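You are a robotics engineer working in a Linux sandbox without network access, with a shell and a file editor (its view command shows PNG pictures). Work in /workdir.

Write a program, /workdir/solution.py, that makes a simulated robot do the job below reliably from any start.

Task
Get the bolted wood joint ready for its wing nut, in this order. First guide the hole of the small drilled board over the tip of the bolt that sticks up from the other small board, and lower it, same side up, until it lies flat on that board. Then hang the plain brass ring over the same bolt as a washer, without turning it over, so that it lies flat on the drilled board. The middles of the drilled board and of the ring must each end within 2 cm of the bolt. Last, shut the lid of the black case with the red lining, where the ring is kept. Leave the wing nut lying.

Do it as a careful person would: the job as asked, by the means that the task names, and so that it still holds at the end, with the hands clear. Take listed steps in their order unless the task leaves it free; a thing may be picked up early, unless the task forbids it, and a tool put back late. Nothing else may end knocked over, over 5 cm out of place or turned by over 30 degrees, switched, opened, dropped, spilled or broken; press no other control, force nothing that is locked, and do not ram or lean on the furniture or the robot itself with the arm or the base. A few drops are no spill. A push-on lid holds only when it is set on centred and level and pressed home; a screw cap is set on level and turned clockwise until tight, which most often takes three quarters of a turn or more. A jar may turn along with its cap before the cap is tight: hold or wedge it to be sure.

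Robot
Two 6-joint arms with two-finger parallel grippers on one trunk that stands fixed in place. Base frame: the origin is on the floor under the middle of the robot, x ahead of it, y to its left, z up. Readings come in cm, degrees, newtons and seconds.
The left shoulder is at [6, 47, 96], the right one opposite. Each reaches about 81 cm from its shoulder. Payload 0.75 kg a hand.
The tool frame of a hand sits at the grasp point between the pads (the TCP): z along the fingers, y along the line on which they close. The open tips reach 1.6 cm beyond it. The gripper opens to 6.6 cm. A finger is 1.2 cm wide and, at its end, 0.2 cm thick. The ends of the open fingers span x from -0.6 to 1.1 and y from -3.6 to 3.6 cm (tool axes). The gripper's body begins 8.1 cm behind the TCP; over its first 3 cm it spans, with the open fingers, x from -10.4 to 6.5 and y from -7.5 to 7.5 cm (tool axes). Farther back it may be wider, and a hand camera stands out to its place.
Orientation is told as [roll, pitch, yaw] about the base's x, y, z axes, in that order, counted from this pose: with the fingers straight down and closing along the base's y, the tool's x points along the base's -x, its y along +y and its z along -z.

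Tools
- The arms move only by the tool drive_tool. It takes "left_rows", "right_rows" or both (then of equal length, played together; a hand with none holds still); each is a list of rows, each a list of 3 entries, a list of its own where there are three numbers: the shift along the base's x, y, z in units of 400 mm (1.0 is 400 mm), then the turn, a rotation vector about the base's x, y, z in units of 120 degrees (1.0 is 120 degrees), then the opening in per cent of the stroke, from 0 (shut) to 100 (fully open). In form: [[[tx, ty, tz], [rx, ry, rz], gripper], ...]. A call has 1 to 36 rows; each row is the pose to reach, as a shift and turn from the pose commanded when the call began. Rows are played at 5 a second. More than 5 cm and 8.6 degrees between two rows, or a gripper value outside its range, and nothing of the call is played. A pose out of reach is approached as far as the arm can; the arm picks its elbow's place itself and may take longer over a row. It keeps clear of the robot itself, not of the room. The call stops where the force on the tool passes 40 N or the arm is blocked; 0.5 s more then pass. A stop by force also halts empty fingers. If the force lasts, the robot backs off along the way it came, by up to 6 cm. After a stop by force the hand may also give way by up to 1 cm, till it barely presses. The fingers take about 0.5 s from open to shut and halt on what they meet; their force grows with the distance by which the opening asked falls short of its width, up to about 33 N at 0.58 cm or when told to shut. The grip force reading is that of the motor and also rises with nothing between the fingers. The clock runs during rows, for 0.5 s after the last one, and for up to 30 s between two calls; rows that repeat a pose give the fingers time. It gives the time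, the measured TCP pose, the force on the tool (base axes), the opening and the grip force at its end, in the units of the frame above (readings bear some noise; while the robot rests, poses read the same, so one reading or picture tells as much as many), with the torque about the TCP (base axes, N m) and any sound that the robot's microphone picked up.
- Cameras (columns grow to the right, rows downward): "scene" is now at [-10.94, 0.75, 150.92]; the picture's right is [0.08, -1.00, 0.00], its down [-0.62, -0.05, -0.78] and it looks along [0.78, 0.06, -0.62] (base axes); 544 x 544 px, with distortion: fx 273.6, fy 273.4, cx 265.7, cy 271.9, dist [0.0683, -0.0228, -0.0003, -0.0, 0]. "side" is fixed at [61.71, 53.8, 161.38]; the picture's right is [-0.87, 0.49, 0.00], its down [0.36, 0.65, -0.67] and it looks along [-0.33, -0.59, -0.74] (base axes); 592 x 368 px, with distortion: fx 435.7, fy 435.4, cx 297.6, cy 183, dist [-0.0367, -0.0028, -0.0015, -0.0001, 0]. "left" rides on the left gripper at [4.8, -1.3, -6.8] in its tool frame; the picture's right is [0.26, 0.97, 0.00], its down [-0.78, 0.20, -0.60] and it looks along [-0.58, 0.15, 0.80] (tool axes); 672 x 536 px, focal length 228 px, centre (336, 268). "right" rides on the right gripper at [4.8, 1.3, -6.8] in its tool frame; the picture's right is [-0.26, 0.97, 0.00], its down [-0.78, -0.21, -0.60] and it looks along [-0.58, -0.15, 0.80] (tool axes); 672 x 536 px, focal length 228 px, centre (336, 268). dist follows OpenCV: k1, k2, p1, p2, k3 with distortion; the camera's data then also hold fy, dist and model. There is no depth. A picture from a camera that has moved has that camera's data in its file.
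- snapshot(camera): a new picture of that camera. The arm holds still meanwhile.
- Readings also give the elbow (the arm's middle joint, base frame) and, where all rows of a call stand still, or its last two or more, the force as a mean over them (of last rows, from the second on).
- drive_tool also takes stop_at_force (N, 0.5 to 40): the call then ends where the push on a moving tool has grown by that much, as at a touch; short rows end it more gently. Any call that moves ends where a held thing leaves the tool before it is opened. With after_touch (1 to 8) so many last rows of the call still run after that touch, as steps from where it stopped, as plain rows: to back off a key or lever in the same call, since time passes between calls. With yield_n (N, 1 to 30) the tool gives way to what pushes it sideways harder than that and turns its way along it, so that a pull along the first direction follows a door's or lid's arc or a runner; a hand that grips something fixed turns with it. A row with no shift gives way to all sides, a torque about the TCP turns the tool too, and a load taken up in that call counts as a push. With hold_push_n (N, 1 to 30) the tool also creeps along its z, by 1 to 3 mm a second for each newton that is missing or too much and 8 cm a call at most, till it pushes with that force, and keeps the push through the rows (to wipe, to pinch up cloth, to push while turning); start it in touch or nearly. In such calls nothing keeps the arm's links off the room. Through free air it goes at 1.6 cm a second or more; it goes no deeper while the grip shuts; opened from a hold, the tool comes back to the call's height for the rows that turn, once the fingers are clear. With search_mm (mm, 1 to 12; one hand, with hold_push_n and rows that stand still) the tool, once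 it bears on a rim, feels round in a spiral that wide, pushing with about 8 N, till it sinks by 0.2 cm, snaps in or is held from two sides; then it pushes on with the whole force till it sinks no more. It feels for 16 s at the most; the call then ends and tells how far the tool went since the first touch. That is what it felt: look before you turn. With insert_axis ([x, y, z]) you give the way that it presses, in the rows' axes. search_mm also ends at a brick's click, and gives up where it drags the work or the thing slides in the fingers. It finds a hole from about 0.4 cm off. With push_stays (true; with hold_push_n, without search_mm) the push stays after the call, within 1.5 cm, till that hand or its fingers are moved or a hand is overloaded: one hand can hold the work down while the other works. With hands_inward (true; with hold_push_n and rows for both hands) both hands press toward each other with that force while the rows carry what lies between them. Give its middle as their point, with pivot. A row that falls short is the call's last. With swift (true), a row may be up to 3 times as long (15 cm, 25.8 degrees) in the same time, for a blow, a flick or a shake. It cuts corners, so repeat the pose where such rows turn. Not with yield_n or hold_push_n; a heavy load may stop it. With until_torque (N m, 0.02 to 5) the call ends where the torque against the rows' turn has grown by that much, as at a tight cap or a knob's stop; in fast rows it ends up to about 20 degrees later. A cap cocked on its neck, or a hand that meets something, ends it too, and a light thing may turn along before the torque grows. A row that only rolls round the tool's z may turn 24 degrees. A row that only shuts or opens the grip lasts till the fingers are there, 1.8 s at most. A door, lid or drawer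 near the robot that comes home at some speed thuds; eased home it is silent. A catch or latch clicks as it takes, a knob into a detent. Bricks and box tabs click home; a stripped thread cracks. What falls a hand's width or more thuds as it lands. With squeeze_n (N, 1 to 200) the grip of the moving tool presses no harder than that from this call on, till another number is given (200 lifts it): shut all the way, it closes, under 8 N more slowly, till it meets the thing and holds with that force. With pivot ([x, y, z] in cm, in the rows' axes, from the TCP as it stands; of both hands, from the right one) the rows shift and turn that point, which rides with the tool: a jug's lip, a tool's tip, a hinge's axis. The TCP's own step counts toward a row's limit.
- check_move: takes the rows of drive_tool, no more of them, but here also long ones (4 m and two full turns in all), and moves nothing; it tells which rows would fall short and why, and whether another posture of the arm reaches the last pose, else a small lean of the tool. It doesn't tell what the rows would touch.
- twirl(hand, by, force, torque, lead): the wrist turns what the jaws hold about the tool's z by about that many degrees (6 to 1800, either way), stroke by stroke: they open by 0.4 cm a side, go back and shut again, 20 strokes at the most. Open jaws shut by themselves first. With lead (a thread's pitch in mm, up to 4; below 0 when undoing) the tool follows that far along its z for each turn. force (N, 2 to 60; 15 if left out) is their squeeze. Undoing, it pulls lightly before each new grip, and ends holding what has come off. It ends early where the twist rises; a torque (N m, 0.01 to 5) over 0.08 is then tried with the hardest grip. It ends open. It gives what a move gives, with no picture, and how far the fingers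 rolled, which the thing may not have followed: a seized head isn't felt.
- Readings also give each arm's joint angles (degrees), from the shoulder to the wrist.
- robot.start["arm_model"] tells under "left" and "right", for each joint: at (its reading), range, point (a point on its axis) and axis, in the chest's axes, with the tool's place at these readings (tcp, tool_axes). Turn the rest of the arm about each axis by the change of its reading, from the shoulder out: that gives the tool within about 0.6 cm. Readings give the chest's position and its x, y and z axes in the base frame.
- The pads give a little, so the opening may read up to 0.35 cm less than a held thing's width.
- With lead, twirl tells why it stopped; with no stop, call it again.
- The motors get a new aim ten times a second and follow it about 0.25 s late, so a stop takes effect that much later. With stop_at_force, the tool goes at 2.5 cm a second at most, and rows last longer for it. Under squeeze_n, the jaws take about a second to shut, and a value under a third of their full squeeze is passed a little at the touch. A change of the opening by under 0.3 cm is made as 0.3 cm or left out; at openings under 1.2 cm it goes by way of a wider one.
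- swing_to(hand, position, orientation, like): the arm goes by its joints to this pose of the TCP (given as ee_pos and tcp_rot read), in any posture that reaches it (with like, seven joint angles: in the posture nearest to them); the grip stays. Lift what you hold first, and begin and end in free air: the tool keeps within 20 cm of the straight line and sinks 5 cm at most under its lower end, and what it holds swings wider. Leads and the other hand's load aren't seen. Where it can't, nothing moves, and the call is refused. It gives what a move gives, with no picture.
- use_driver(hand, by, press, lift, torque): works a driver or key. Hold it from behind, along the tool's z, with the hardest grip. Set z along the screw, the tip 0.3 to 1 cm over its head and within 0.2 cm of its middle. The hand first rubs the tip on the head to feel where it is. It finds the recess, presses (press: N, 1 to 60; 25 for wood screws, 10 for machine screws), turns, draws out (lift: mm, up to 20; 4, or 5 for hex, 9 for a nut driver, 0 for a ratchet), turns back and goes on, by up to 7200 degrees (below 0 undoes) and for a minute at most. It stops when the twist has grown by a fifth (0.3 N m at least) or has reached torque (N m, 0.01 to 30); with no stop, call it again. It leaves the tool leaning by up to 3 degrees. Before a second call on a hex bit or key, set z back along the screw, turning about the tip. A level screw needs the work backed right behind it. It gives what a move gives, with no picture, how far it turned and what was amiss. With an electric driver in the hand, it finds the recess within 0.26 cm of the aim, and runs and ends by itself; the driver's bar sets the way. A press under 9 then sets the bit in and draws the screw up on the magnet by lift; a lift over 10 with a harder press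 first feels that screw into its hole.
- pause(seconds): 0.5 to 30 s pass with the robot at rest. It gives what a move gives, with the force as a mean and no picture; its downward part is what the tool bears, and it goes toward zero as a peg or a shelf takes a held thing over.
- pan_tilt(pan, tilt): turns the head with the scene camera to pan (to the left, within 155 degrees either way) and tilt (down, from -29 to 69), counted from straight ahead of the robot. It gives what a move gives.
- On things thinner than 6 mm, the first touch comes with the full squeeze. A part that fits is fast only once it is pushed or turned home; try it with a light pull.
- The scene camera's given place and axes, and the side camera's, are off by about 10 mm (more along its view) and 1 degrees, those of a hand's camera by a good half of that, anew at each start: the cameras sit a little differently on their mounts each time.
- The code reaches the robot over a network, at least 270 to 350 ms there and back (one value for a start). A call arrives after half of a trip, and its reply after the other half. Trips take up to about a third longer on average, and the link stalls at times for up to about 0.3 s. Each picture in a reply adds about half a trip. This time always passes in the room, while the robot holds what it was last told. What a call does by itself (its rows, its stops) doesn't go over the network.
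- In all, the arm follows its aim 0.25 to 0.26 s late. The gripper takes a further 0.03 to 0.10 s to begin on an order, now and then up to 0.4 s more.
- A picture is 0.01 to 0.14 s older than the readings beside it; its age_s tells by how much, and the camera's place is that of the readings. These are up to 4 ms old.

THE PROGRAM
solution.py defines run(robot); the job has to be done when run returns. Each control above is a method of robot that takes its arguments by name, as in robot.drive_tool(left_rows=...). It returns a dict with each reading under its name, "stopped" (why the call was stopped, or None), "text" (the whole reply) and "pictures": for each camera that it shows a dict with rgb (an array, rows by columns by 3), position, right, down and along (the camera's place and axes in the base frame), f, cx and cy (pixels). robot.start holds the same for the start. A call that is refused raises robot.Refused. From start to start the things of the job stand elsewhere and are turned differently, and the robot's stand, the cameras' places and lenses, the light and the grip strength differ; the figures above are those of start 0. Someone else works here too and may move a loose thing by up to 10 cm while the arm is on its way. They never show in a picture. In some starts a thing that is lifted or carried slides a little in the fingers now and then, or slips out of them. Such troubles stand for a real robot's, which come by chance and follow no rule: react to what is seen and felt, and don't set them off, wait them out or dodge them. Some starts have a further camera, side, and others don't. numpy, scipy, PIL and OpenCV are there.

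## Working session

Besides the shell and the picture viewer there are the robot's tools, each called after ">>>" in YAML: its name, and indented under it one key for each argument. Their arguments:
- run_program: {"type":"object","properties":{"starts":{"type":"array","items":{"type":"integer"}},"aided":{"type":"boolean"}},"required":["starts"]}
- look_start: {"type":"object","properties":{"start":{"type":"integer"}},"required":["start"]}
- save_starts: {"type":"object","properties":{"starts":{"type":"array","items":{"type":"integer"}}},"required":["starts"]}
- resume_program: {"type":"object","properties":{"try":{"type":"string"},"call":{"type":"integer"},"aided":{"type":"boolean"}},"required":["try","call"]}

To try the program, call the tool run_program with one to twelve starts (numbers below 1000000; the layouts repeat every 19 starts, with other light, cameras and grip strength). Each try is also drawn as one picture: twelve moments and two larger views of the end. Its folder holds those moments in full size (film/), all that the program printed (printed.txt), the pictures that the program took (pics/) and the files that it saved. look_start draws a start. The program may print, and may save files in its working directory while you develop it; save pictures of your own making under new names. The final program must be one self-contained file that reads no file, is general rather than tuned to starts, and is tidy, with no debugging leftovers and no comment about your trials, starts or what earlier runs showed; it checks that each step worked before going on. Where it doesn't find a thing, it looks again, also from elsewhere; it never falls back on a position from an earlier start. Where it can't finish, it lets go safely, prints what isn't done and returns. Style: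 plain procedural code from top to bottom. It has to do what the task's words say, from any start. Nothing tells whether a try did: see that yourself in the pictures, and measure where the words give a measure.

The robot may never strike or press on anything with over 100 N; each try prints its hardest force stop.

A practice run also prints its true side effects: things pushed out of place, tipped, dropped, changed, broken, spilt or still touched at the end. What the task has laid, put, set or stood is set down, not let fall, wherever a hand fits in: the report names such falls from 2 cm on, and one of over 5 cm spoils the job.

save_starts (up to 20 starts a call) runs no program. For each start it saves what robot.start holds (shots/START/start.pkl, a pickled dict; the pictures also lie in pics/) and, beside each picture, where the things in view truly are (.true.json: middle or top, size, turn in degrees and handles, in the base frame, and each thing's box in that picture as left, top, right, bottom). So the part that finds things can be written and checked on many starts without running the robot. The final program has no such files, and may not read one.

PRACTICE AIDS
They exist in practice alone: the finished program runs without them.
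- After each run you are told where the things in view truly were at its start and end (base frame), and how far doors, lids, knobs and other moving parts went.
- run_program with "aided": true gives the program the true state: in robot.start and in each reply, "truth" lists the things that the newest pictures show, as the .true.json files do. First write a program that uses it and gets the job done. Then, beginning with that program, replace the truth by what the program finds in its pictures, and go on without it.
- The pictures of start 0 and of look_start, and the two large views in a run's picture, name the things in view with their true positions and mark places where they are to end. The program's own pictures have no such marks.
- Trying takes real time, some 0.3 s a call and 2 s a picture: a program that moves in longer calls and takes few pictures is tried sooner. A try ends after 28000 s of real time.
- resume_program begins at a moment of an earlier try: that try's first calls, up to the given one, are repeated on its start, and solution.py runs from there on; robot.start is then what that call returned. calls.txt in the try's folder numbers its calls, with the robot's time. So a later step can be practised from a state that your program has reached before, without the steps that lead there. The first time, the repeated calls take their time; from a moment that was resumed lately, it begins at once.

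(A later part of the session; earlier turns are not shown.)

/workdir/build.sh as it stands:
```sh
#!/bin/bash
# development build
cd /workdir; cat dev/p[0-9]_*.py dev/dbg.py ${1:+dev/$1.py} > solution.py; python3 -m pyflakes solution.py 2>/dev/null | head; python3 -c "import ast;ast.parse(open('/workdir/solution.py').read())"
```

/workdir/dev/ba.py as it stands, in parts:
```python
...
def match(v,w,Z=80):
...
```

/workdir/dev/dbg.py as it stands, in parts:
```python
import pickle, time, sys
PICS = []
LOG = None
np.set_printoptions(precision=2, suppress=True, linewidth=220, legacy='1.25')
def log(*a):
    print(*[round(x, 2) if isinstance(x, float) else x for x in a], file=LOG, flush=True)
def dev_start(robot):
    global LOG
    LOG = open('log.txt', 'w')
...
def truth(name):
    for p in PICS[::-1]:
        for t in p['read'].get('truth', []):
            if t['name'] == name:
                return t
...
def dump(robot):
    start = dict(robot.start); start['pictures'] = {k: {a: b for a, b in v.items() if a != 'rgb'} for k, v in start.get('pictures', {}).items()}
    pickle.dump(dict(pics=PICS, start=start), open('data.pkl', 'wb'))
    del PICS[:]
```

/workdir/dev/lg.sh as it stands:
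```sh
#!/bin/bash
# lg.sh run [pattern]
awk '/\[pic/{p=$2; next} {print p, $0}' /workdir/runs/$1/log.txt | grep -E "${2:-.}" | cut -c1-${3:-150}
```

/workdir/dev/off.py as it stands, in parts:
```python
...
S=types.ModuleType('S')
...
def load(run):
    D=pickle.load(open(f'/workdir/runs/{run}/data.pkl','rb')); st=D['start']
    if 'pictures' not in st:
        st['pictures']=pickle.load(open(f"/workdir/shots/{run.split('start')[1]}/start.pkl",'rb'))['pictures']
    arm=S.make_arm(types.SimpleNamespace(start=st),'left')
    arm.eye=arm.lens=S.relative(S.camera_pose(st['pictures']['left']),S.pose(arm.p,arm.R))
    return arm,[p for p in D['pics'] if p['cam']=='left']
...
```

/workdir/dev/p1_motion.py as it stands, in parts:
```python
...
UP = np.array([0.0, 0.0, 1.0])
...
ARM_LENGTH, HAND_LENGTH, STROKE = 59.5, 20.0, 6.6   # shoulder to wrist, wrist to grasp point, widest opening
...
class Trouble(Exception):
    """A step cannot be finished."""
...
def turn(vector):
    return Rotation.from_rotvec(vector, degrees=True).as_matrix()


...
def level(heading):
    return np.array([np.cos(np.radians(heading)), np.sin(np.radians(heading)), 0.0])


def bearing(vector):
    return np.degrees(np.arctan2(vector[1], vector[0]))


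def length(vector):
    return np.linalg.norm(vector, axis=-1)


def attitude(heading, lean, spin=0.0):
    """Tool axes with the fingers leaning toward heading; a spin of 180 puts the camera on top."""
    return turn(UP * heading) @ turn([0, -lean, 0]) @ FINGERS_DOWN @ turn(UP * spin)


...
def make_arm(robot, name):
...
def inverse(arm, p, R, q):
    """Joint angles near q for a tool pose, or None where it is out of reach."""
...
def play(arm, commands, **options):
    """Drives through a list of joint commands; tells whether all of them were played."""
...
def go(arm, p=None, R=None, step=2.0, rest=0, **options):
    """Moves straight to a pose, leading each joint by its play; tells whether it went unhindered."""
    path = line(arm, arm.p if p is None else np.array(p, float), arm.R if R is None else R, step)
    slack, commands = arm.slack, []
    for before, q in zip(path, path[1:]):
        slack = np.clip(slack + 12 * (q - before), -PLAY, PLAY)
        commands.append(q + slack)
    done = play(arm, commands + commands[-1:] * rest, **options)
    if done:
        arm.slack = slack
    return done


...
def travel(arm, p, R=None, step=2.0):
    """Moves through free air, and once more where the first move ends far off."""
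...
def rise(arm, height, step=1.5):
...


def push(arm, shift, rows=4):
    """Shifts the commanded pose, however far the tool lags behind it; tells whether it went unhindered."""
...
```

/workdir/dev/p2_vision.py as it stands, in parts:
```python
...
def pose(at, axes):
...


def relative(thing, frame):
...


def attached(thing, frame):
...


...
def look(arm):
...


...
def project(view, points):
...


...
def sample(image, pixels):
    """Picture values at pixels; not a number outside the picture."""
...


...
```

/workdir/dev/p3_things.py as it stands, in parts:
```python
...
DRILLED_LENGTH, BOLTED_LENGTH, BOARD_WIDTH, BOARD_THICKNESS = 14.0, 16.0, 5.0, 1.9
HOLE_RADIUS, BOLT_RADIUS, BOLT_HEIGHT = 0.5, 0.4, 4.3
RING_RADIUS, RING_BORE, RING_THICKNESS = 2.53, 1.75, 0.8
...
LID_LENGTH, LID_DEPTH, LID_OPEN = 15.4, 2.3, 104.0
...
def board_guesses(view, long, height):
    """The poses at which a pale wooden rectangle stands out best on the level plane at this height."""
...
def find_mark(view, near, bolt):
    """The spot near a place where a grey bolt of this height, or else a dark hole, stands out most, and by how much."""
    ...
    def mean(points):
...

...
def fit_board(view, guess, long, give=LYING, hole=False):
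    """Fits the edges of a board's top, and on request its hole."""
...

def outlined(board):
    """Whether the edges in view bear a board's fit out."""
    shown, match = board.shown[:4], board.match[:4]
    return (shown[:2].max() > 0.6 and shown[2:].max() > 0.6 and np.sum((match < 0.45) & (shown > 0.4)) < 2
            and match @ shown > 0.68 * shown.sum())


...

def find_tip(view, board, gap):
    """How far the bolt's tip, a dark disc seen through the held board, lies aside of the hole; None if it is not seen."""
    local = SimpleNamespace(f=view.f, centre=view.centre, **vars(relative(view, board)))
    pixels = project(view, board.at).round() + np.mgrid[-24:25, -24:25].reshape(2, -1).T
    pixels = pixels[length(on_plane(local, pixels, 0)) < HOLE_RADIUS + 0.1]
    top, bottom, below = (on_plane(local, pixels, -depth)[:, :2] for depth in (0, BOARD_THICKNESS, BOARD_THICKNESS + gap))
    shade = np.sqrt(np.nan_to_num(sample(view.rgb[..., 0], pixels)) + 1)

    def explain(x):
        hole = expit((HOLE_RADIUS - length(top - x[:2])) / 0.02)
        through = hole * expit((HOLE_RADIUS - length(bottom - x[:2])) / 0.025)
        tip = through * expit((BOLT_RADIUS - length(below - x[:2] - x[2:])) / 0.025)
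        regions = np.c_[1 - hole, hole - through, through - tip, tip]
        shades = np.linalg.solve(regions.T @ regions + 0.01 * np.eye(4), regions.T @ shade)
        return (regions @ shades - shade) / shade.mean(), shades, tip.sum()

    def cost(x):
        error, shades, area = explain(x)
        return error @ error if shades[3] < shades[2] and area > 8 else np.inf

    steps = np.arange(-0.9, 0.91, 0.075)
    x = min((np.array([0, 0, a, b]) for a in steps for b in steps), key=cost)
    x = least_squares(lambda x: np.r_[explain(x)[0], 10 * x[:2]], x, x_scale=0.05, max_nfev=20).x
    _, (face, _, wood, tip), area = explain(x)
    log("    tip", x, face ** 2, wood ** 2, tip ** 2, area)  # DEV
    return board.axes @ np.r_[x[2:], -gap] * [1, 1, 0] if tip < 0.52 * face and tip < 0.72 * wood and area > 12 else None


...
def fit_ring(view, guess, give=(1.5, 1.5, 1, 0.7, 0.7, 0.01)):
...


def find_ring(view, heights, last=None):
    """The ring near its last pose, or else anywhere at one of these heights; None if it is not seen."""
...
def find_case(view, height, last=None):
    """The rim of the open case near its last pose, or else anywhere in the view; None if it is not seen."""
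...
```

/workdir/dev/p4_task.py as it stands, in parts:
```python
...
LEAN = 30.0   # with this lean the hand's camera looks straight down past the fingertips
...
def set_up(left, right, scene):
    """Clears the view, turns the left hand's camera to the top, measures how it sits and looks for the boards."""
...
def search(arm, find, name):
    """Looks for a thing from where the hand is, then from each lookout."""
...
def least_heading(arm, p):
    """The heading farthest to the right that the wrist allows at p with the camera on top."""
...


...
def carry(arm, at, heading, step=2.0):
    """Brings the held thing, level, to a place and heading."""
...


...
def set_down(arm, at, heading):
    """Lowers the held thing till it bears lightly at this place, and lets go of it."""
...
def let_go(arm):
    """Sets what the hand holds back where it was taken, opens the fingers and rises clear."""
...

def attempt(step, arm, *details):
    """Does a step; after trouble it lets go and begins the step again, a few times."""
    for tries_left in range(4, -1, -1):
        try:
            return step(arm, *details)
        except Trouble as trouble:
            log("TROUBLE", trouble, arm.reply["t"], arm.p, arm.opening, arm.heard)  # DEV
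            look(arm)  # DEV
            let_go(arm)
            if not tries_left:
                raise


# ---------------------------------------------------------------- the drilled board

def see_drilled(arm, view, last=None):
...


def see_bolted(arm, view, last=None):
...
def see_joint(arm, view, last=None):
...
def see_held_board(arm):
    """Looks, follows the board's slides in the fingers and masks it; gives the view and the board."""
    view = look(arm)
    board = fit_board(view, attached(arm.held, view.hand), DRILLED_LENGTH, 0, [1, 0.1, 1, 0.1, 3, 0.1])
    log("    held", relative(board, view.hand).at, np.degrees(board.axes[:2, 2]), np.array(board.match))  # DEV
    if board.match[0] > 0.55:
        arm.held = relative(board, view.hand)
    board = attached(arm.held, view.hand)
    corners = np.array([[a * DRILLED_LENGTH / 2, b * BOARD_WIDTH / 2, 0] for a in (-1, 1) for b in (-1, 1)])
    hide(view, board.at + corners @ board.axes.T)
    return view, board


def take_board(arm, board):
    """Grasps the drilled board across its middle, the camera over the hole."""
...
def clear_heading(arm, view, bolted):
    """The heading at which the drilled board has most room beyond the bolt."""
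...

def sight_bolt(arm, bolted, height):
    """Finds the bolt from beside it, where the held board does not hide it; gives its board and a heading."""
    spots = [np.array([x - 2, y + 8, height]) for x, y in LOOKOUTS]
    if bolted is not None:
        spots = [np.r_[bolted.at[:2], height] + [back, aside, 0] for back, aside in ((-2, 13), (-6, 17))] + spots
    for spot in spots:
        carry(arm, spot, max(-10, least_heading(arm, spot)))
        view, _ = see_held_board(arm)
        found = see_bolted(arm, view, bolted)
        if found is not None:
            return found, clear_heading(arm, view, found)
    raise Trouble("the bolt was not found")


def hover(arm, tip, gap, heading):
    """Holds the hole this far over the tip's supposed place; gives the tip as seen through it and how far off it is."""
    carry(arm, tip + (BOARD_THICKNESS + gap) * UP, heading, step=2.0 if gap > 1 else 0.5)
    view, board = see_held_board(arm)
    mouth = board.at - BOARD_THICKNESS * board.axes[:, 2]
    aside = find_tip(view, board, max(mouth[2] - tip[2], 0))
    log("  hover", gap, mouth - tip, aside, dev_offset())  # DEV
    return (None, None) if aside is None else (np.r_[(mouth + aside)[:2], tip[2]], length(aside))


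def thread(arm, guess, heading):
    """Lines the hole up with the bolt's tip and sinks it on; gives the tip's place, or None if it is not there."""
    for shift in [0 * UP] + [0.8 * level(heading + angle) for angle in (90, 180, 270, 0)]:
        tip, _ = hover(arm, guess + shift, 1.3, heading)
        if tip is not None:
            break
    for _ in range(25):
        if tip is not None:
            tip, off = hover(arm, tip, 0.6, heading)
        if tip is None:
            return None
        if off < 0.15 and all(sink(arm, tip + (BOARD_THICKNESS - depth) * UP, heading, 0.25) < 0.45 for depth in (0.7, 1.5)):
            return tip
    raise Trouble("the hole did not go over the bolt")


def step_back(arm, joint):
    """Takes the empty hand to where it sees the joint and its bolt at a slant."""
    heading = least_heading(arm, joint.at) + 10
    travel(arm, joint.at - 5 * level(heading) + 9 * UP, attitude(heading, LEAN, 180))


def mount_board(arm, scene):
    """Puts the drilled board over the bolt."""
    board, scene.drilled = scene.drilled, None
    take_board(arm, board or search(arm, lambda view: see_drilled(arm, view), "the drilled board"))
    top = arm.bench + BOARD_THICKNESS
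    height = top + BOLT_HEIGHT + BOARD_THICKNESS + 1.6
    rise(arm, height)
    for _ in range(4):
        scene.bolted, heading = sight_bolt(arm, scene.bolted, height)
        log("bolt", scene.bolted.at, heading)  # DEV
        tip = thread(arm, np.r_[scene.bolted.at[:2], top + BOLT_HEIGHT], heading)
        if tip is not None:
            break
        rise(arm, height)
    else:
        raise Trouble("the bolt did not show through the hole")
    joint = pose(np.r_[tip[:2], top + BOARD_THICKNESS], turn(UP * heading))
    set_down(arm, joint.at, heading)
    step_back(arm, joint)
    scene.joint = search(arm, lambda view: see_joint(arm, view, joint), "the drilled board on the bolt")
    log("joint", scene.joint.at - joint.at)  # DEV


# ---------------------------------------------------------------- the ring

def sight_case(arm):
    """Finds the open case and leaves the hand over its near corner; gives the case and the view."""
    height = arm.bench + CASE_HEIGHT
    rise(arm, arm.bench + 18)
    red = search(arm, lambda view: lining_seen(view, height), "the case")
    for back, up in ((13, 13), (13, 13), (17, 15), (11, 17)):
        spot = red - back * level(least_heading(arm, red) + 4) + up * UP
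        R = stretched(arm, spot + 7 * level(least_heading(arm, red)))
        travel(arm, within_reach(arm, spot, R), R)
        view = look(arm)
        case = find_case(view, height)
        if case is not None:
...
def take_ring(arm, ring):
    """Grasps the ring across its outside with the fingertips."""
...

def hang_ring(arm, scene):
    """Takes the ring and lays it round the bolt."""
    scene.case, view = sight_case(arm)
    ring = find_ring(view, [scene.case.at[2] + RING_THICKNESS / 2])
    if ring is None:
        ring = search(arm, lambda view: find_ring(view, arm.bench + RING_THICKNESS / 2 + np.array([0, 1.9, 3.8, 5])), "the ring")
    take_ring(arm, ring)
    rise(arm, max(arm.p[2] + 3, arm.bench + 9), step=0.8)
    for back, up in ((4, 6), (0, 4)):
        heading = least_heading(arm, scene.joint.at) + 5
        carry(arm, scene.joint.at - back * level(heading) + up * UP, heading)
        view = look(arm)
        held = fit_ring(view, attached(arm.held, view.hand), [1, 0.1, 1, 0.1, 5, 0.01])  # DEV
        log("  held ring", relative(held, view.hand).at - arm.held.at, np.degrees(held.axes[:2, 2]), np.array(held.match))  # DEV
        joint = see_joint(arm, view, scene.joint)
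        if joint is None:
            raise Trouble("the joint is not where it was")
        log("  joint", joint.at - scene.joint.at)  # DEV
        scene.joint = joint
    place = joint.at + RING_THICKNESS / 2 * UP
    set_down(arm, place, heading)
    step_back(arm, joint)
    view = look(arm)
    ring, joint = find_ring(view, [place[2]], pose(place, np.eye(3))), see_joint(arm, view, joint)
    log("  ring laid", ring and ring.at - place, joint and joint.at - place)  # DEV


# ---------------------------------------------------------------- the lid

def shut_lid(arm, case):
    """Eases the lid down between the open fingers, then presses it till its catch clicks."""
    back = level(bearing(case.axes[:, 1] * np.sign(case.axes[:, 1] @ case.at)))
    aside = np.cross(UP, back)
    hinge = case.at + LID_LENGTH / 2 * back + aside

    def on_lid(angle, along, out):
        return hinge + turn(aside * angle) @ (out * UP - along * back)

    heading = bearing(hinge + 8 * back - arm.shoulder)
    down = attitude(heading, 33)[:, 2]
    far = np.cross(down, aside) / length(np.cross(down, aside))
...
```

```bash
cd /workdir && dev/lg.sh 013_start11 "tip|hover|bolt |lower" 130| head -40; for s in 10 18 2 3 4 5 6 14 16; do echo "$s hovers: $(grep -c hover runs/013_start$s/log.txt) none: $(grep hover runs/013_start$s/log.txt | grep -c None) closes: $(grep -c '  close' runs/013_start$s/log.txt)"; done;  dev/lg.sh 013_start3 "tip|hover|bolt |lower" 130| head -44
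```

```text
11 bolt [40.72  8.73 81.22] -20.77
12     tip [-0.01 -0.03  0.13 -0.25] 155.79 175.32 152.17 203.7
12   hover 1.3 [-0.01 -0.06  1.3 ] None ('true', array([ 0.1 ,  1.1 , -1.25]), 0)
13     tip [-0.01 -0.03 -0.2   0.27] 157.09 155.47 53.37 18.29
13   hover 1.3 [-0.08 -0.07  1.38] None ('true', array([-0.1 ,  0.3 , -1.45]), 0)
14     tip [-0.01 -0.03  0.11 -0.27] 153.03 168.96 153.97 204.67
14   hover 1.3 [-0.    0.03  1.34] None ('true', array([ 0.8 ,  0.7 , -1.35]), 0)
15     tip [-0.01 -0.03  0.09 -0.23] 147.97 166.19 147.16 214.57
15   hover 1.3 [-0.07  0.03  1.05] None ('true', array([ 0.4 ,  1.7 , -1.05]), 0)
16     tip [-0.01 -0.03  0.11 -0.25] 163.9 175.83 158.44 209.83
16   hover 1.3 [ 0.01 -0.06  1.2 ] None ('true', array([-0.7 ,  1.4 , -1.25]), 0)
17 bolt [40.73  8.75 81.28] -20.75
18     tip [-0.01 -0.03  0.08 -0.19] 151.44 174.19 145.03 219.01
18   hover 1.3 [ 0.02 -0.04  0.85] None ('true', array([ 0.  ,  1.  , -0.85]), 0)
19     tip [-0.01 -0.04 -0.35  0.19] 166.43 164.15 48.52 19.46
19   hover 1.3 [ 0.08 -0.04  1.32] None ('true', array([-0.3 ,  0.3 , -1.35]), 0)
20     tip [-0.01 -0.03  0.13 -0.27] 164.36 178.67 165.32 203.08
20   hover 1.3 [-0.02 -0.03  1.36] None ('true', array([ 0.8 ,  0.7 , -1.35]), 0)
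21     tip [-0.01 -0.03  0.09 -0.24] 151.11 169.66 150.88 213.6
21   hover 1.3 [-0.09  0.1   1.1 ] None ('true', array([ 0.5 ,  1.6 , -1.05]), 0)
22     tip [-0.01 -0.03  0.11 -0.28] 144.33 155.09 139.35 207.01
22   hover 1.3 [ 0.02 -0.08  1.32] None ('true', array([-0.7 ,  1.3 , -1.35]), 0)
23 bolt [40.75  8.82 81.3 ] -20.67
24     tip [-0.01 -0.03  0.07 -0.21] 141.57 162.85 135.0 219.81
24   hover 1.3 [0.01 0.   0.87] None ('true', array([ 0.  ,  0.9 , -0.85]), 0)
25     tip [-0.01 -0.03 -0.23  0.14] 164.17 160.12 24.97 40.69
25   hover 1.3 [-0.06 -0.03  1.4 ] [-0.18  0.21 -0.  ] ('true', array([-0.2 ,  0.2 , -1.45]), 0)
26     tip [-0.01 -0.03  0.05 -0.11] 172.85 172.22 26.31 213.54
26   hover 0.6 [-0.01  0.07  0.6 ] [ 0.01 -0.13 -0.  ] ('true', array([ 0.  , -0.1 , -0.65]), 0)
26   lower -0.04 ('true', array([ 0.  , -0.1 , -0.65]), 0)
35   lower 0.15 ('true', array([-0.1 ,  0.  ,  4.35]), 0)
10 hovers: 14 none: 0 closes: 8
18 hovers: 4 none: 0 closes: 10
2 hovers: 20 none: 0 closes: 7
3 hovers: 40 none: 3 closes: 7
4 hovers: 8 none: 1 closes: 8
5 hovers: 6 none: 0 closes: 12
6 hovers: 6 none: 1 closes: 7
14 hovers: 68 none: 25 closes: 15
16 hovers: 20 none: 1 closes: 18
9 bolt [39.93  6.06 81.31] -23.34
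10     tip [-0.02 -0.08  0.37 -0.58] 147.3 141.66 74.68 86.42
10   hover 1.3 [ 0.11 -0.24  1.59] None ('true', array([-0.2 , -1.1 , -1.65]), 0)
11     tip [-0.02 -0.08 -0.03 -0.66] 133.26 146.55 135.92 97.31
11   hover 1.3 [ 0.07 -0.06  1.25] None ('true', array([-0.5 , -2.  , -1.35]), 1)
12     tip [-0.02 -0.08  0.23 -0.78] 143.65 152.82 136.72 53.26
12   hover 1.3 [-0.03 -0.03  1.29] None ('true', array([ 0.7 , -1.6 , -1.35]), 1)
13     tip [-0.02 -0.07  0.69 -0.23] 135.89 136.75 18.77 40.25
13   hover 1.3 [-0.2  -0.    1.15] [ 0.54 -0.49 -0.  ] ('true', array([ 0.4 , -0.6 , -1.25]), 1)
14     tip [-0.01 -0.06 -0.05 -0.19] 132.33 90.38 17.4 213.98
14   hover 0.6 [0.02 0.04 0.71] [-0.12 -0.15 -0.  ] ('true', array([-0.2 , -0.2 , -0.75]), 1)
15     tip [-0.01 -0.06 -0.2   0.09] 133.07 109.17 13.95 154.53
15   hover 0.6 [ 0.13 -0.08  0.55] [-0.15  0.16 -0.  ] ('true', array([-0.2 ,  0.1 , -0.65]), 1)
16     tip [-0.02 -0.02  0.13  0.24] 128.25 111.51 13.77 112.2
16   hover 0.6 [-0.15 -0.21  0.62] [ 0.22  0.17 -0.  ] ('true', array([ 0.1 ,  0.1 , -0.25]), 0)
17     tip [-0.02 -0.02 -0.04 -0.15] 130.17 68.91 16.73 219.46
17   hover 0.6 [0.   0.03 0.61] [-0.1  -0.12 -0.  ] ('true', array([-0.1 , -0.1 , -0.25]), 0)
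18     tip [-0.01 -0.03 -0.16  0.22] 126.49 107.8 13.99 112.08
18   hover 0.6 [ 0.09 -0.15  0.76] [-0.06  0.26 -0.  ] ('true', array([-0.1 ,  0.2 , -0.35]), 1)
19     tip [-0.02 -0.06  0.22 -0.03] 155.87 133.88 19.56 176.35
19   hover 0.6 [-0.14  0.09 -0.05] [ 0.19 -0.11 -0.  ] ('true', array([ 0.1 , -0.1 , -0.05]), 1)
20     tip [-0.02 -0.07 -0.09  0.23] 143.88 136.63 15.14 111.04
20   hover 0.6 [ 0.01 -0.17  0.65] [ 0.01  0.24 -0.  ] ('true', array([-0.1 ,  0.2 , -0.75]), 1)
21     tip [-0.01 -0.07 -0.1  -0.12] 149.28 87.53 19.16 204.0
21   hover 0.6 [0.07 0.02 0.39] [-0.14 -0.07 -0.  ] ('true', array([-0.2 , -0.1 , -0.45]), 0)
22     tip [-0.01 -0.06  0.09  0.22] 142.24 142.0 17.04 109.31
22   hover 0.6 [-0.1  -0.13  0.68] [ 0.17  0.17 -0.  ] ('true', array([ 0.1 ,  0.1 , -0.75]), 0)
23     tip [-0.01 -0.07 -0.08 -0.09] 138.85 105.31 17.79 191.88
23   hover 0.6 [0.04 0.04 0.74] [-0.11 -0.05 -0.  ] ('true', array([-0.2 , -0.1 , -0.85]), 1)
24     tip [-0.01 -0.06  0.12  0.21] 145.92 139.11 16.79 116.91
24   hover 0.6 [-0.13 -0.16  0.54] [ 0.19  0.15 -0.  ] ('true', array([ 0.1 ,  0.1 , -0.65]), 1)
25     tip [-0.01 -0.07  0.02 -0.2 ] 144.03 82.99 18.33 200.38
25   hover 0.6 [0.04 0.16 0.29] [-0.06 -0.19 -0.  ] ('true', array([-0.1 , -0.2 , -0.35]), 1)
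26     tip [-0.01 -0.06  0.05  0.01] 133.64 127.61 15.94 184.15
26   hover 0.6 [-0.01  0.05  0.52] [ 0.05 -0.01 -0.  ] ('true', array([ 0.  ,  0.  , -0.55]), 1)
27     tip [-0.   -0.07 -0.15 -0.05] 143.19 90.76 15.59 187.97
27   hover 0.6 [0.06 0.04 0.48] [-0.16  0.01 -0.  ] ('true', array([-0.2 , -0.1 , -0.55]), 1)
28     tip [-0.01 -0.06  0.15 -0.13] 131.4 122.56 14.88 188.74
28   hover 0.6 [0.   0.13 0.58] [ 0.08 -0.18 -0.  ] ('true', array([ 0.  , -0.2 , -0.65]), 0)
29     tip [-0.01 -0.06  0.03 -0.01] 148.05 140.67 18.85 191.69
29   hover 0.6 [-0.03 -0.01  0.49] [ 0.02 -0.02 -0.  ] ('true', array([-0.1 , -0.1 , -0.55]), 1)
29   lower -0.04 ('true', array([-0.1 , -0.1 , -0.55]), 1)
38   lower 0.12 ('true', array([0.1 , 0.1 , 4.35]), 0)
```

```bash
cd /workdir && sed -n 20,23p runs/013_start3/calls.txt | cut -c1-400; ls runs/013_start3/pics | head -5; du -sh runs; df -h /workdir | tail -1
```

```text
20 32.9 s snapshot
21 35.3 s drive_tool
22 36.9 s drive_tool
23 37.2 s snapshot
000_left.json
000_left.png
000_right.json
000_right.png
000_scene.json
1.5G	runs
/dev/vda        252G  3.0G   79G   4% /
```

```bash
cd /workdir && for s in 10 11 14 18 2 3 4 5 6; do grep press runs/013_start$s/log.txt | tail -1; done; python3 - <<'E'
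f='dev/p3_things.py'; s=open(f).read()
a=s.index('def outlined('); b=s.index('def find_tip(')
s=s[:a]+'''def agreement(board):
    return board.match[:4] @ board.shown[:4] / max(board.shown[:4].sum(), 1)


def find_board(view, long, bolt, height, last=None):
    """The board near its last pose, or else anywhere in the view, its top at this height; None if it is not seen."""
    def candidates():
        if last is not None:
            yield pose(last.at, turn(UP * bearing(last.axes[:, 0])))
        yield from board_guesses(view, long, height)

    for guess in candidates():
        guess.at, contrast = find_mark(view, guess.at, bolt)
        if contrast < (0.06 if bolt else 1.0):
            continue
        board = fit_board(view, guess, long, hole=not bolt)
        board.bolt, board.mark = bolt, guess.at
        log("    board", long, bolt, board.at, round(board.at[2] - height, 2), board.match, board.shown, float(contrast))  # DEV
        in_view = board.shown[:2].max() > 0.6 and board.shown[2:4].max() > 0.6
        lost_edges = np.sum((board.match[:4] < 0.4) & (board.shown[:4] > 0.4))
        if in_view and agreement(board) > 0.72 and lost_edges <= (0 if bolt else 1) and abs(board.at[2] - height) < 1.1:
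            return board
    return None


'''+s[b:]
s+='''

def stands_open(view, case):
    """Whether the lining shows within the case's rim."""
    spots = np.mgrid[-9:9.1:0.5, -6.5:6.6:0.5, 0:1].reshape(3, -1).T
    return np.nan_to_num(sample(view.lining, project(view, case.at + spots @ case.axes.T))).mean() > 0.15
'''
open(f,'w').write(s)

f='dev/p1_motion.py'; s=open(f).read()
s=s.replace('''    done = play(arm, commands + commands[-1:] * rest, **options)
    if done:
''','''    done = play(arm, commands + commands[-1:] * rest, **options)
    MOVES.append((arm.name, path[0], path[-1], arm.slack, slack, arm.q, len(commands), rest, done, sys._getframe(2).f_code.co_name, arm.reply["t"]))  # DEV
    if done:
''')
open(f,'w').write(s)
f='dev/dbg.py'; s=open(f).read()
s=s.replace("PICS = []","PICS = []\nMOVES = []").replace("dict(pics=PICS, start=start)","dict(pics=PICS, start=start, moves=MOVES)").replace("del PICS[:]","del PICS[:], MOVES[:]")
open(f,'w').write(s)

f='dev/p4_task.py'; s=open(f).read()
a=s.index('def attempt('); b=s.index('# ---------------------------------------------------------------- the drilled board')
s=s[:a]+'''def achieve(step, is_done, arm, scene):
    """Does a step till it is seen to be done; after trouble it lets go and begins again, a few times."""
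    reason = "it did not come right"
    for _ in range(6):
        try:
            step(arm, scene)
        except Trouble as trouble:
            log("TROUBLE", trouble, arm.reply["t"], arm.p, arm.opening, arm.heard, truth("drilled board"), truth("brass ring"))  # DEV
            look(scene.left)  # DEV
            reason = trouble
            let_go(arm)
        if is_done(arm, scene):
            return
    raise Trouble(reason)


'''+s[b:]
s=s.replace('''    board = fit_board(view, attached(arm.held, view.hand), DRILLED_LENGTH, 0, [1, 0.1, 1, 0.1, 3, 0.1])
    log("    held", relative(board, view.hand).at, np.degrees(board.axes[:2, 2]), np.array(board.match))  # DEV
    if board.match[0] > 0.55:''','''    board = fit_board(view, attached(arm.held, view.hand), DRILLED_LENGTH, [1, 0.1, 1, 0.1, 3, 0.1], hole=True)
    log("    held", relative(board, view.hand).at, np.degrees(board.axes[:2, 2]), np.array(board.match))  # DEV
    if agreement(board) > 0.55:''')
a=s.index('def sight_bolt('); b=s.index('def hover(')
s=s[:a]+'''def sight_bolt(arm, scene, height):
    """Finds the bolt from beside it, where the held board does not hide it; gives a heading for that board."""
    beside = np.array([-2, 13])
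    spots = [arm.origin.at[:2] + shift for shift in ((0, 0), (0, -6), (6, -3), (0, 6), (6, -10), (0, -12))]
    if scene.bolted is not None:
        spots.insert(0, scene.bolted.at[:2] + beside)
    for _ in range(10):
        spot = np.r_[spots[0], height]
        spots = spots[1:] + spots[:1]
        carry(arm, spot, max(-10, least_heading(arm, spot)))
        view, _ = see_held_board(arm)
        before, found = scene.bolted, see_bolted(arm, view, scene.bolted)
        if found is not None:
            scene.bolted = found
            if before is not None and length(found.at - before.at) < 3:
                return clear_heading(arm, view, found)
            spots.insert(0, found.at[:2] + beside)
    raise Trouble("the bolt was not found")


'''+s[b:]
s=s.replace("step=2.0 if gap > 1 else 0.5)","step=2.0 if gap > 1.2 else 0.5)").replace("guess + shift, 1.3, heading)","guess + shift, 1.5, heading)").replace("hover(arm, tip, 0.6, heading)","hover(arm, tip, 0.8, heading)")
a=s.index('def step_back('); b=s.index('# ---------------------------------------------------------------- the ring')
s=s[:a]+'''def mount_board(arm, scene):
    """Puts the drilled board over the bolt."""
    take_board(arm, scene.drilled or search(arm, lambda view: see_drilled(arm, view), "the drilled board"))
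    top = arm.bench + BOARD_THICKNESS
    height = top + BOLT_HEIGHT + BOARD_THICKNESS + 1.6
    rise(arm, height)
    for _ in range(4):
        heading = sight_bolt(arm, scene, height)
        log("bolt", scene.bolted.at, scene.bolted.mark, heading)  # DEV
        tip = thread(arm, np.r_[scene.bolted.mark[:2], top + BOLT_HEIGHT], heading)
        if tip is not None:
            scene.joint = pose(np.r_[tip[:2], top + BOARD_THICKNESS], turn(UP * heading))
            return set_down(arm, scene.joint.at, heading)
        rise(arm, height)
    raise Trouble("the bolt did not show through the hole")


def step_back(arm, joint):
    """Takes the empty hand to where it sees the joint and its bolt at a slant."""
    heading = least_heading(arm, joint.at) + 10
    travel(arm, joint.at - 5 * level(heading) + 9 * UP, attitude(heading, LEAN, 180))


def board_is_on(arm, scene):
    """Finds the drilled board; tells whether, seen from close by, it lies on the other one with the bolt through it."""
    for _ in range(3):
        if scene.joint is not None:
            step_back(arm, scene.joint)
        board = search(arm, lambda view: see_drilled(arm, view) or see_joint(arm, view, scene.joint), "the drilled board")
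        scene.drilled, scene.joint = (None, board) if board.bolt else (board, None)
        if not board.bolt or length(board.at - arm.p) < 13:
            return bool(board.bolt)
    return False


'''+s[b:]
a=s.index('def hang_ring(')
s=s[:a]+'''def hang_ring(arm, scene):
    """Takes the ring and lays it round the bolt."""
    scene.case, view = sight_case(arm)
    ring = find_ring(view, [scene.case.at[2] + RING_THICKNESS / 2])
    if ring is None:
        ring = search(arm, lambda view: find_ring(view, arm.bench + RING_THICKNESS / 2 + np.array([0, 1.9, 3.8, 5])), "the ring")
    take_ring(arm, ring)
    rise(arm, max(arm.p[2] + 3, arm.bench + 9), step=0.8)
    heading = least_heading(arm, scene.joint.at) + 5
    carry(arm, scene.joint.at - 4.5 * level(heading) + 5 * UP, heading)
    view = look(arm)
    ring = fit_ring(view, attached(arm.held, view.hand), [1, 0.1, 1, 0.1, 3, 0.01])
    log("  held ring", relative(ring, view.hand).at - arm.held.at, np.degrees(ring.axes[:2, 2]), ring.match)  # DEV
    if ring.match[0] > 0.6:
        arm.held.at = relative(ring, view.hand).at
    joint = see_joint(arm, view, scene.joint)
    if joint is None:
        raise Trouble("the joint is not where it was")
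    scene.joint = joint
    carry(arm, joint.at + 4 * UP, heading)
    set_down(arm, joint.at + RING_THICKNESS / 2 * UP, heading)


def ring_is_on(arm, scene):
    """Tells whether the ring lies flat on the drilled board, round the bolt."""
    if not board_is_on(arm, scene):
        raise Trouble("the drilled board has come off the bolt")
    place = pose(scene.joint.at + RING_THICKNESS / 2 * UP, np.eye(3))
    ring = find_ring(look(arm), [place.at[2]], place)
    log("  ring laid", ring and ring.at - place.at)  # DEV
    return ring is not None and length((ring.at - place.at)[:2]) < RING_BORE and abs(ring.at[2] - place.at[2]) < 0.9


# ---------------------------------------------------------------- the lid

def watch_case(arm, case):
    """Takes the hand to the side of the case, out of the other hand's way, and looks at it."""
    rise(arm, arm.bench + 18)
    travel(arm, np.r_[case.at[:2] + [-8, 30], arm.bench + 20], attitude(-28, 45, 180))
    return look(arm)


def on_lid(case, angle, along, out):
    """A point of the lid, opened by this angle: so far along from the hinge and so far out from its rim."""
    back = level(bearing(case.axes[:, 1] * np.sign(case.axes[:, 1] @ case.at)))
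    aside = np.cross(UP, back)
    return case.at + LID_LENGTH / 2 * back + aside + turn(aside * angle) @ (out * UP - along * back)


def ease_down(arm, case):
    """Takes the lid's edge between the open fingers, tips it with the far one and lets it down on the near one."""
    hinge = on_lid(case, 0, 0, 0)
    back = hinge - on_lid(case, 0, 1, 0)
    aside = np.cross(UP, back)
    down = attitude(bearing(hinge + 8 * back - arm.shoulder), 33)[:, 2]
    far = np.cross(down, aside) / length(np.cross(down, aside))
    R = np.c_[np.cross(down, far), -far, down]
    start = on_lid(case, LID_OPEN, LID_LENGTH, LID_DEPTH) + 2 * back - 2 * UP - 1.6 * down - STROKE / 2 * far
    rise(arm, hinge[2] + 20)
    travel(arm, hinge - 20 * back + 4 * aside + 27 * UP, R)
    travel(arm, start + 7 * UP, R)
    travel(arm, start, R, step=1.0)
    for angle in (95, 82, 70):
        go(arm, on_lid(case, angle, LID_LENGTH, LID_DEPTH) + 1.2 * down - STROKE / 2 * far, R, step=1.0)
    for angle in (45, 30, 15):
        go(arm, on_lid(case, angle, LID_LENGTH, 0) + 0.4 * down + STROKE / 2 * far, R, step=1.0)
    go(arm, arm.p - 3.5 * back - 0.5 * UP, R, step=0.4)
    travel(arm, arm.p + 4 * UP)


def press_home(arm, case):
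    """Presses on the lid's front with shut fingers, harder and harder, till its catch clicks."""
    arm.grip = 0
    R = attitude(bearing(case.at - arm.shoulder), 10)
    travel(arm, on_lid(case, 0, LID_LENGTH - 1.8, LID_DEPTH + 2.5) - 1.6 * R[:, 2], R)
    for shift in [1.5] + [0.6] * 18:
        if "click" in arm.heard or not push(arm, -shift * UP):
            break
        log("  press", arm.p, arm.reply["right_wrist_force"], arm.heard)  # DEV
        depth = shift
    push(arm, 14 * UP, 12)


def shut_lid(arm, scene):
    """Shuts the lid with this hand while the left one watches."""
    view = watch_case(scene.left, scene.case)
    log("  open", stands_open(view, scene.case))  # DEV
    if not scene.lowered or stands_open(view, scene.case):
        case = find_case(view, scene.case.at[2], scene.case)
        log("case again", case and case.at - scene.case.at)  # DEV
        if case is None or length(case.at - scene.case.at) > 1.5:
            scene.case, _ = sight_case(scene.left)
            watch_case(scene.left, scene.case)
        arm.grip = 100
        ease_down(arm, scene.case)
        scene.lowered = True
        if stands_open(look(scene.left), scene.case):
            raise Trouble("the lid did not come down")
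    press_home(arm, scene.case)


def lid_is_shut(arm, scene):
    return "click" in arm.heard and not stands_open(look(scene.left), scene.case)


def run(robot):
    dev_start(robot)  # DEV
    left, right = make_arm(robot, "left"), make_arm(robot, "right")
    scene = SimpleNamespace(left=left, drilled=None, bolted=None, joint=None, case=None, lowered=False)
    steps = [("the drilled board is not on the bolt", mount_board, board_is_on, left),
             ("the ring is not on the bolt", hang_ring, ring_is_on, left),
             ("the lid is not shut", shut_lid, lid_is_shut, right)]
    try:
        set_up(left, right, scene)
        while steps:
            achieve(*steps[0][1:], scene)
            steps.pop(0)
    except (Trouble, robot.Refused) as trouble:
        print(f"Not done: {'; '.join(step[0] for step in steps)} ({trouble}).")
    finally:  # DEV
        dump(robot)  # DEV
'''
s=s.replace("        depth = shift\n","")
open(f,'w').write(s)
E
./build.sh; python3 - <<'E'
import sys; sys.path.insert(0,'/workdir/dev')
from off import *
arm,P=load('013_start10')
for c in ([37,-19.8],[42,-19.8],[47,-19.8],[42,-14.8]):
    p=np.r_[np.array(c)+[-8,30],100]
    print(S.bearing(p-arm.shoulder), S.inverse(arm,p,S.attitude(-28,45,180),np.array(P[-1]['last']['left_joint angles'])[S.JOINTS]), S.bearing(np.array([50-6-5+c[0]-42+8+5,c[1]+47+1])), S.bearing(np.array(c)-[6,-47]))
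E
```

```text
  press 3.9 [ 41.8  -18.18  88.19] [3.7, 2.8, 19.4] click
  press 3.9 [ 36.24 -13.8   88.22] [0.8, 1.4, 16.4] click
  press 3.3 [ 36.58 -12.99  88.11] [-0.1, 1.1, 12.4] click
  press 3.9 [ 42.18 -17.39  88.18] [3.1, 1.3, 12.5] click
  press 4.5 [ 37.05 -18.07  88.1 ] [-0.7, -0.3, 17.7] click
  press 5.7 [ 36.53 -18.36  88.26] [-2.3, -2.7, 19.5] click
  press 4.5 [ 35.41 -19.25  88.31] [-0.5, 0.7, 18.1] click
  press 4.5 [ 31.14 -18.32  88.22] [-1.0, -0.1, 26.1] click
  press 3.9 [ 35.58 -18.61  88.  ] [-2.0, 0.2, 18.2] click
-58.00581420807063 [  70.79   -2.76  116.58  -47.75   40.5  -106.92] 30.96375653207352 41.26434087338233
-52.743460232389516 [  62.78    0.73  112.4   -43.77   35.71 -116.02] 28.471317463617353 37.0730733173104
-48.12480930932779 [  55.78    5.2   106.72  -38.03   32.38 -126.18] 26.323298267809886 33.56087771219283
-48.64613085463786 [  58.35   -7.04  121.38  -42.37   32.05 -119.86] 32.55666579210676 41.81086408526663
```

>>> run_program:
  starts: [12,13,16,33,19,20,26,27,28,34,36,52]
  aided: true

```text
start 12: the program ran to its end; ended at 172 s after 109 calls; force stops 0; side effects: none; picture: runs/014_start12/film.png
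truly, at the start (base frame, cm): drilled board middle [38.7, 23.9, 80.9], turned -90.0 degrees; board with bolt middle [42.4, 7.1, 83.1], turned -72.0 degrees; brass ring middle [37.9, -10.3, 85.4], turned -90.0 degrees; red-lined case lid middle [52.7, -15.4, 92.2], turned to 104.0 degrees (shut 0.0, open 104.0); cleaner spray trigger middle [41.7, -30.1, 102.6], turned to -0.0 degrees (shut 0.0, open 22.0); weed control spray trigger middle [50.9, -29.5, 102.6], turned to -0.0 degrees (shut 0.0, open 22.0); cleaner spray bottle middle [39.3, -32.8, 93.5], turned -132.0 degrees; buffing pad middle [37.9, -10.3, 82.9], turned -90.0 degrees; weed control spray bottle middle [48.5, -32.2, 93.5], turned -132.0 degrees; red-lined case middle [42.0, -14.8, 82.5], turned -93.0 degrees; coiled black cable middle [43.8, -18.4, 81.6]; glue bottle cap middle [30.8, -48.3, 91.1], turned -150.0 degrees; glue bottle middle [30.8, -48.3, 86.2], turned -150.0 degrees; smoked plastic case lid middle [69.9, -12.1, 104.3], turned to -0.0 degrees (shut 0.0, open 100.0); smoked plastic case middle [70.0, -12.1, 101.0], turned -90.0 degrees; wing nut middle [57.0, 13.0, 81.0], turned -90.0 degrees
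truly, at the end (base frame, cm): drilled board middle [42.5, 7.1, 82.8], turned -111.0 degrees; board with bolt middle [42.4, 7.2, 83.1], turned -72.0 degrees; brass ring middle [42.7, 7.0, 84.2], turned -71.0 degrees; red-lined case lid middle [42.0, -14.8, 86.2], turned to -0.0 degrees (shut 0.0, open 104.0); buffing pad middle [37.9, -10.3, 82.9], turned -90.0 degrees; cleaner spray trigger middle [41.7, -30.1, 102.6], turned to -0.0 degrees (shut 0.0, open 22.0); red-lined case middle [42.0, -14.8, 82.5], turned -93.0 degrees; coiled black cable middle [43.8, -18.4, 81.6]; cleaner spray bottle middle [39.3, -32.8, 93.5], turned -132.0 degrees; weed control spray trigger middle [50.9, -29.5, 102.6], turned to -0.0 degrees (shut 0.0, open 22.0); weed control spray bottle middle [48.5, -32.2, 93.5], turned -132.0 degrees; small screwdriver middle [52.7, 31.2, 82.0], turned -2.0 degrees; wing nut middle [57.0, 13.0, 81.0], turned -90.0 degrees; pliers handle middle [48.7, 33.6, 80.4], turned to 0.0 degrees (shut 0.0, open 30.0); pliers middle [48.5, 35.5, 80.4], turned -12.0 degrees; bent chrome tube middle [57.6, 30.3, 81.1], turned -106.0 degrees
truly, parts that move: red-lined case lid turns from 0 (shut) to 104 (open) degrees: 104 at the start, -0 to 104 on the way, -0 at the end; cleaner spray trigger turns from 0 (shut) to 22 (open) degrees: -0 at the start, -0 to -0 on the way, -0 at the end; weed control spray trigger turns from 0 (shut) to 22 (open) degrees: -0 at the start, -0 to -0 on the way, -0 at the end; smoked plastic case lid turns from 0 (shut) to 100 (open) degrees: -0 at the start, -0 to -0 on the way, -0 at the end; pliers handle turns from 0 (shut) to 30 (open) degrees: 0 at the start, 0 to 0 on the way, 0 at the end; oilstone box lid turns from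 0 (shut) to 108 (open) degrees: 108 at the start, 108 to 108 on the way, 108 at the end; parts organiser lid turns from 0 (shut) to 92 (open) degrees: -0 at the start, -0 to -0 on the way, -0 at the end; clear storage box lid turns from 0 (shut) to 100 (open) degrees: -0 at the start, -0 to -0 on the way, -0 at the end

start 13: the program ran to its end; ended at 361 s after 219 calls; force stops 0; side effects: none; picture: runs/014_start13/film.png
truly, at the start (base frame, cm): drilled board middle [39.1, 20.9, 80.9], turned -90.0 degrees; board with bolt middle [45.7, 10.2, 83.1], turned -33.0 degrees; brass ring middle [37.9, -10.3, 85.4], turned -90.0 degrees; red-lined case lid middle [52.7, -15.4, 92.2], turned to 104.0 degrees (shut 0.0, open 104.0); cleaner spray trigger middle [41.7, -30.1, 102.6], turned to -0.0 degrees (shut 0.0, open 22.0); weed control spray trigger middle [50.9, -29.5, 102.6], turned to -0.0 degrees (shut 0.0, open 22.0); cleaner spray bottle middle [39.3, -32.8, 93.5], turned -132.0 degrees; buffing pad middle [37.9, -10.3, 82.9], turned -90.0 degrees; weed control spray bottle middle [48.5, -32.2, 93.5], turned -132.0 degrees; red-lined case middle [42.0, -14.8, 82.5], turned -93.0 degrees; coiled black cable middle [43.8, -18.4, 81.6]; glue bottle cap middle [30.8, -48.3, 91.1], turned -150.0 degrees; glue bottle middle [30.8, -48.3, 86.2], turned -150.0 degrees; smoked plastic case lid middle [69.9, -12.1, 104.3], turned to -0.0 degrees (shut 0.0, open 100.0); smoked plastic case middle [70.0, -12.1, 101.0], turned -90.0 degrees; wing nut middle [57.0, 13.0, 81.0], turned -90.0 degrees
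truly, at the end (base frame, cm): drilled board middle [45.8, 10.2, 82.8], turned -86.0 degrees; board with bolt middle [45.7, 10.2, 83.1], turned -33.0 degrees; brass ring middle [45.9, 10.4, 84.2], turned -75.0 degrees; red-lined case lid middle [42.5, -14.6, 86.2], turned to -0.0 degrees (shut 0.0, open 104.0); buffing pad middle [38.3, -10.9, 82.9], turned -85.0 degrees; cleaner spray trigger middle [41.7, -30.1, 102.6], turned to -0.0 degrees (shut 0.0, open 22.0); red-lined case middle [42.5, -14.6, 82.5], turned -95.0 degrees; coiled black cable middle [44.2, -18.3, 81.6]; weed control spray trigger middle [50.9, -29.5, 102.6], turned to -0.0 degrees (shut 0.0, open 22.0); cleaner spray bottle middle [39.3, -32.8, 93.5], turned -132.0 degrees; weed control spray bottle middle [48.5, -32.2, 93.5], turned -132.0 degrees; small screwdriver middle [52.7, 31.2, 82.0], turned -2.0 degrees; wing nut middle [57.0, 13.0, 81.0], turned -90.0 degrees; pliers handle middle [48.7, 33.6, 80.4], turned to 0.0 degrees (shut 0.0, open 30.0); pliers middle [48.5, 35.5, 80.4], turned -12.0 degrees; smoked plastic case middle [70.0, -12.1, 101.0], turned -90.0 degrees
truly, parts that move: red-lined case lid turns from 0 (shut) to 104 (open) degrees: 104 at the start, -0 to 104 on the way, -0 at the end; cleaner spray trigger turns from 0 (shut) to 22 (open) degrees: -0 at the start, -0 to -0 on the way, -0 at the end; weed control spray trigger turns from 0 (shut) to 22 (open) degrees: -0 at the start, -0 to -0 on the way, -0 at the end; smoked plastic case lid turns from 0 (shut) to 100 (open) degrees: -0 at the start, -0 to -0 on the way, -0 at the end; pliers handle turns from 0 (shut) to 30 (open) degrees: 0 at the start, 0 to 0 on the way, 0 at the end; parts organiser lid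 turns from 0 (shut) to 92 (open) degrees: -0 at the start, -0 to -0 on the way, -0 at the end; clear storage box lid turns from 0 (shut) to 100 (open) degrees: -0 at the start, -0 to -0 on the way, -0 at the end

start 16: the program ran to its end; ended at 174 s after 110 calls; force stops 0; side effects: none; picture: runs/014_start16/film.png
truly, at the start (base frame, cm): drilled board middle [41.4, 18.5, 80.9], turned -90.0 degrees; board with bolt middle [42.4, 2.9, 83.1], turned 176.0 degrees; brass ring middle [37.9, -10.3, 85.4], turned -90.0 degrees; red-lined case lid middle [52.7, -15.4, 92.2], turned to 104.0 degrees (shut 0.0, open 104.0); cleaner spray trigger middle [41.7, -30.1, 102.6], turned to -0.0 degrees (shut 0.0, open 22.0); weed control spray trigger middle [50.9, -29.5, 102.6], turned to -0.0 degrees (shut 0.0, open 22.0); cleaner spray bottle middle [39.3, -32.8, 93.5], turned -132.0 degrees; buffing pad middle [37.9, -10.3, 82.9], turned -90.0 degrees; weed control spray bottle middle [48.5, -32.2, 93.5], turned -132.0 degrees; red-lined case middle [42.0, -14.8, 82.5], turned -93.0 degrees; coiled black cable middle [43.8, -18.4, 81.6]; glue bottle cap middle [30.8, -48.3, 91.1], turned -150.0 degrees; glue bottle middle [30.8, -48.3, 86.2], turned -150.0 degrees; putty tin middle [41.3, -53.5, 90.8], turned -150.0 degrees; steel rod middle [45.3, -56.2, 97.2], turned 2.0 degrees; small screwdriver middle [52.7, 31.2, 82.0], turned -2.0 degrees
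truly, at the end (base frame, cm): drilled board middle [42.6, 2.5, 82.8], turned -105.0 degrees; board with bolt middle [42.5, 2.5, 83.1], turned 176.0 degrees; brass ring middle [42.6, 2.3, 84.2], turned -74.0 degrees; red-lined case lid middle [42.1, -14.1, 86.2], turned to -0.0 degrees (shut 0.0, open 104.0); buffing pad middle [37.9, -9.7, 82.9], turned -88.0 degrees; cleaner spray trigger middle [41.7, -30.1, 102.6], turned to -0.0 degrees (shut 0.0, open 22.0); red-lined case middle [42.1, -14.1, 82.5], turned -91.0 degrees; coiled black cable middle [44.0, -17.7, 81.6]; cleaner spray bottle middle [39.3, -32.8, 93.5], turned -132.0 degrees; weed control spray trigger middle [50.9, -29.5, 102.6], turned to -0.0 degrees (shut 0.0, open 22.0); weed control spray bottle middle [48.5, -32.2, 93.5], turned -132.0 degrees; small screwdriver middle [52.7, 31.2, 82.0], turned -2.0 degrees; wing nut middle [57.0, 13.0, 81.0], turned -90.0 degrees; pliers handle middle [48.7, 33.6, 80.4], turned to 0.0 degrees (shut 0.0, open 30.0); pliers middle [48.5, 35.5, 80.4], turned -12.0 degrees; bent chrome tube middle [57.7, 30.3, 81.1], turned -106.0 degrees
truly, parts that move: red-lined case lid turns from 0 (shut) to 104 (open) degrees: 104 at the start, -0 to 104 on the way, -0 at the end; cleaner spray trigger turns from 0 (shut) to 22 (open) degrees: -0 at the start, -0 to -0 on the way, -0 at the end; weed control spray trigger turns from 0 (shut) to 22 (open) degrees: -0 at the start, -0 to -0 on the way, -0 at the end; pliers handle turns from 0 (shut) to 30 (open) degrees: 0 at the start, 0 to 0 on the way, 0 at the end; parts organiser lid turns from 0 (shut) to 92 (open) degrees: -0 at the start, -0 to -0 on the way, -0 at the end; smoked plastic case lid turns from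 0 (shut) to 100 (open) degrees: -0 at the start, -0 to -0 on the way, -0 at the end; clear storage box lid turns from 0 (shut) to 100 (open) degrees: -0 at the start, -0 to -0 on the way, -0 at the end

start 33: the program ran to its end; ended at 155 s after 99 calls; force stops 0; side effects: none; picture: runs/014_start33/film.png
truly, at the start (base frame, cm): drilled board middle [42.0, 21.2, 80.9], turned -90.0 degrees; board with bolt middle [43.1, 7.4, 83.1], turned -95.0 degrees; brass ring middle [37.9, -10.3, 85.4], turned -90.0 degrees; red-lined case lid middle [52.7, -15.4, 92.2], turned to 104.0 degrees (shut 0.0, open 104.0); cleaner spray trigger middle [41.7, -30.1, 102.6], turned to -0.0 degrees (shut 0.0, open 22.0); weed control spray trigger middle [50.9, -29.5, 102.6], turned to -0.0 degrees (shut 0.0, open 22.0); cleaner spray bottle middle [39.3, -32.8, 93.5], turned -132.0 degrees; buffing pad middle [37.9, -10.3, 82.9], turned -90.0 degrees; red-lined case middle [42.0, -14.8, 82.5], turned -93.0 degrees; weed control spray bottle middle [48.5, -32.2, 93.5], turned -132.0 degrees; coiled black cable middle [43.8, -18.4, 81.6]; glue bottle cap middle [30.8, -48.3, 91.1], turned -150.0 degrees; smoked plastic case lid middle [69.9, -12.1, 104.3], turned to -0.0 degrees (shut 0.0, open 100.0); smoked plastic case middle [70.0, -12.1, 101.0], turned -90.0 degrees; glue bottle middle [30.8, -48.3, 86.2], turned -150.0 degrees; wing nut middle [57.0, 13.0, 81.0], turned -90.0 degrees
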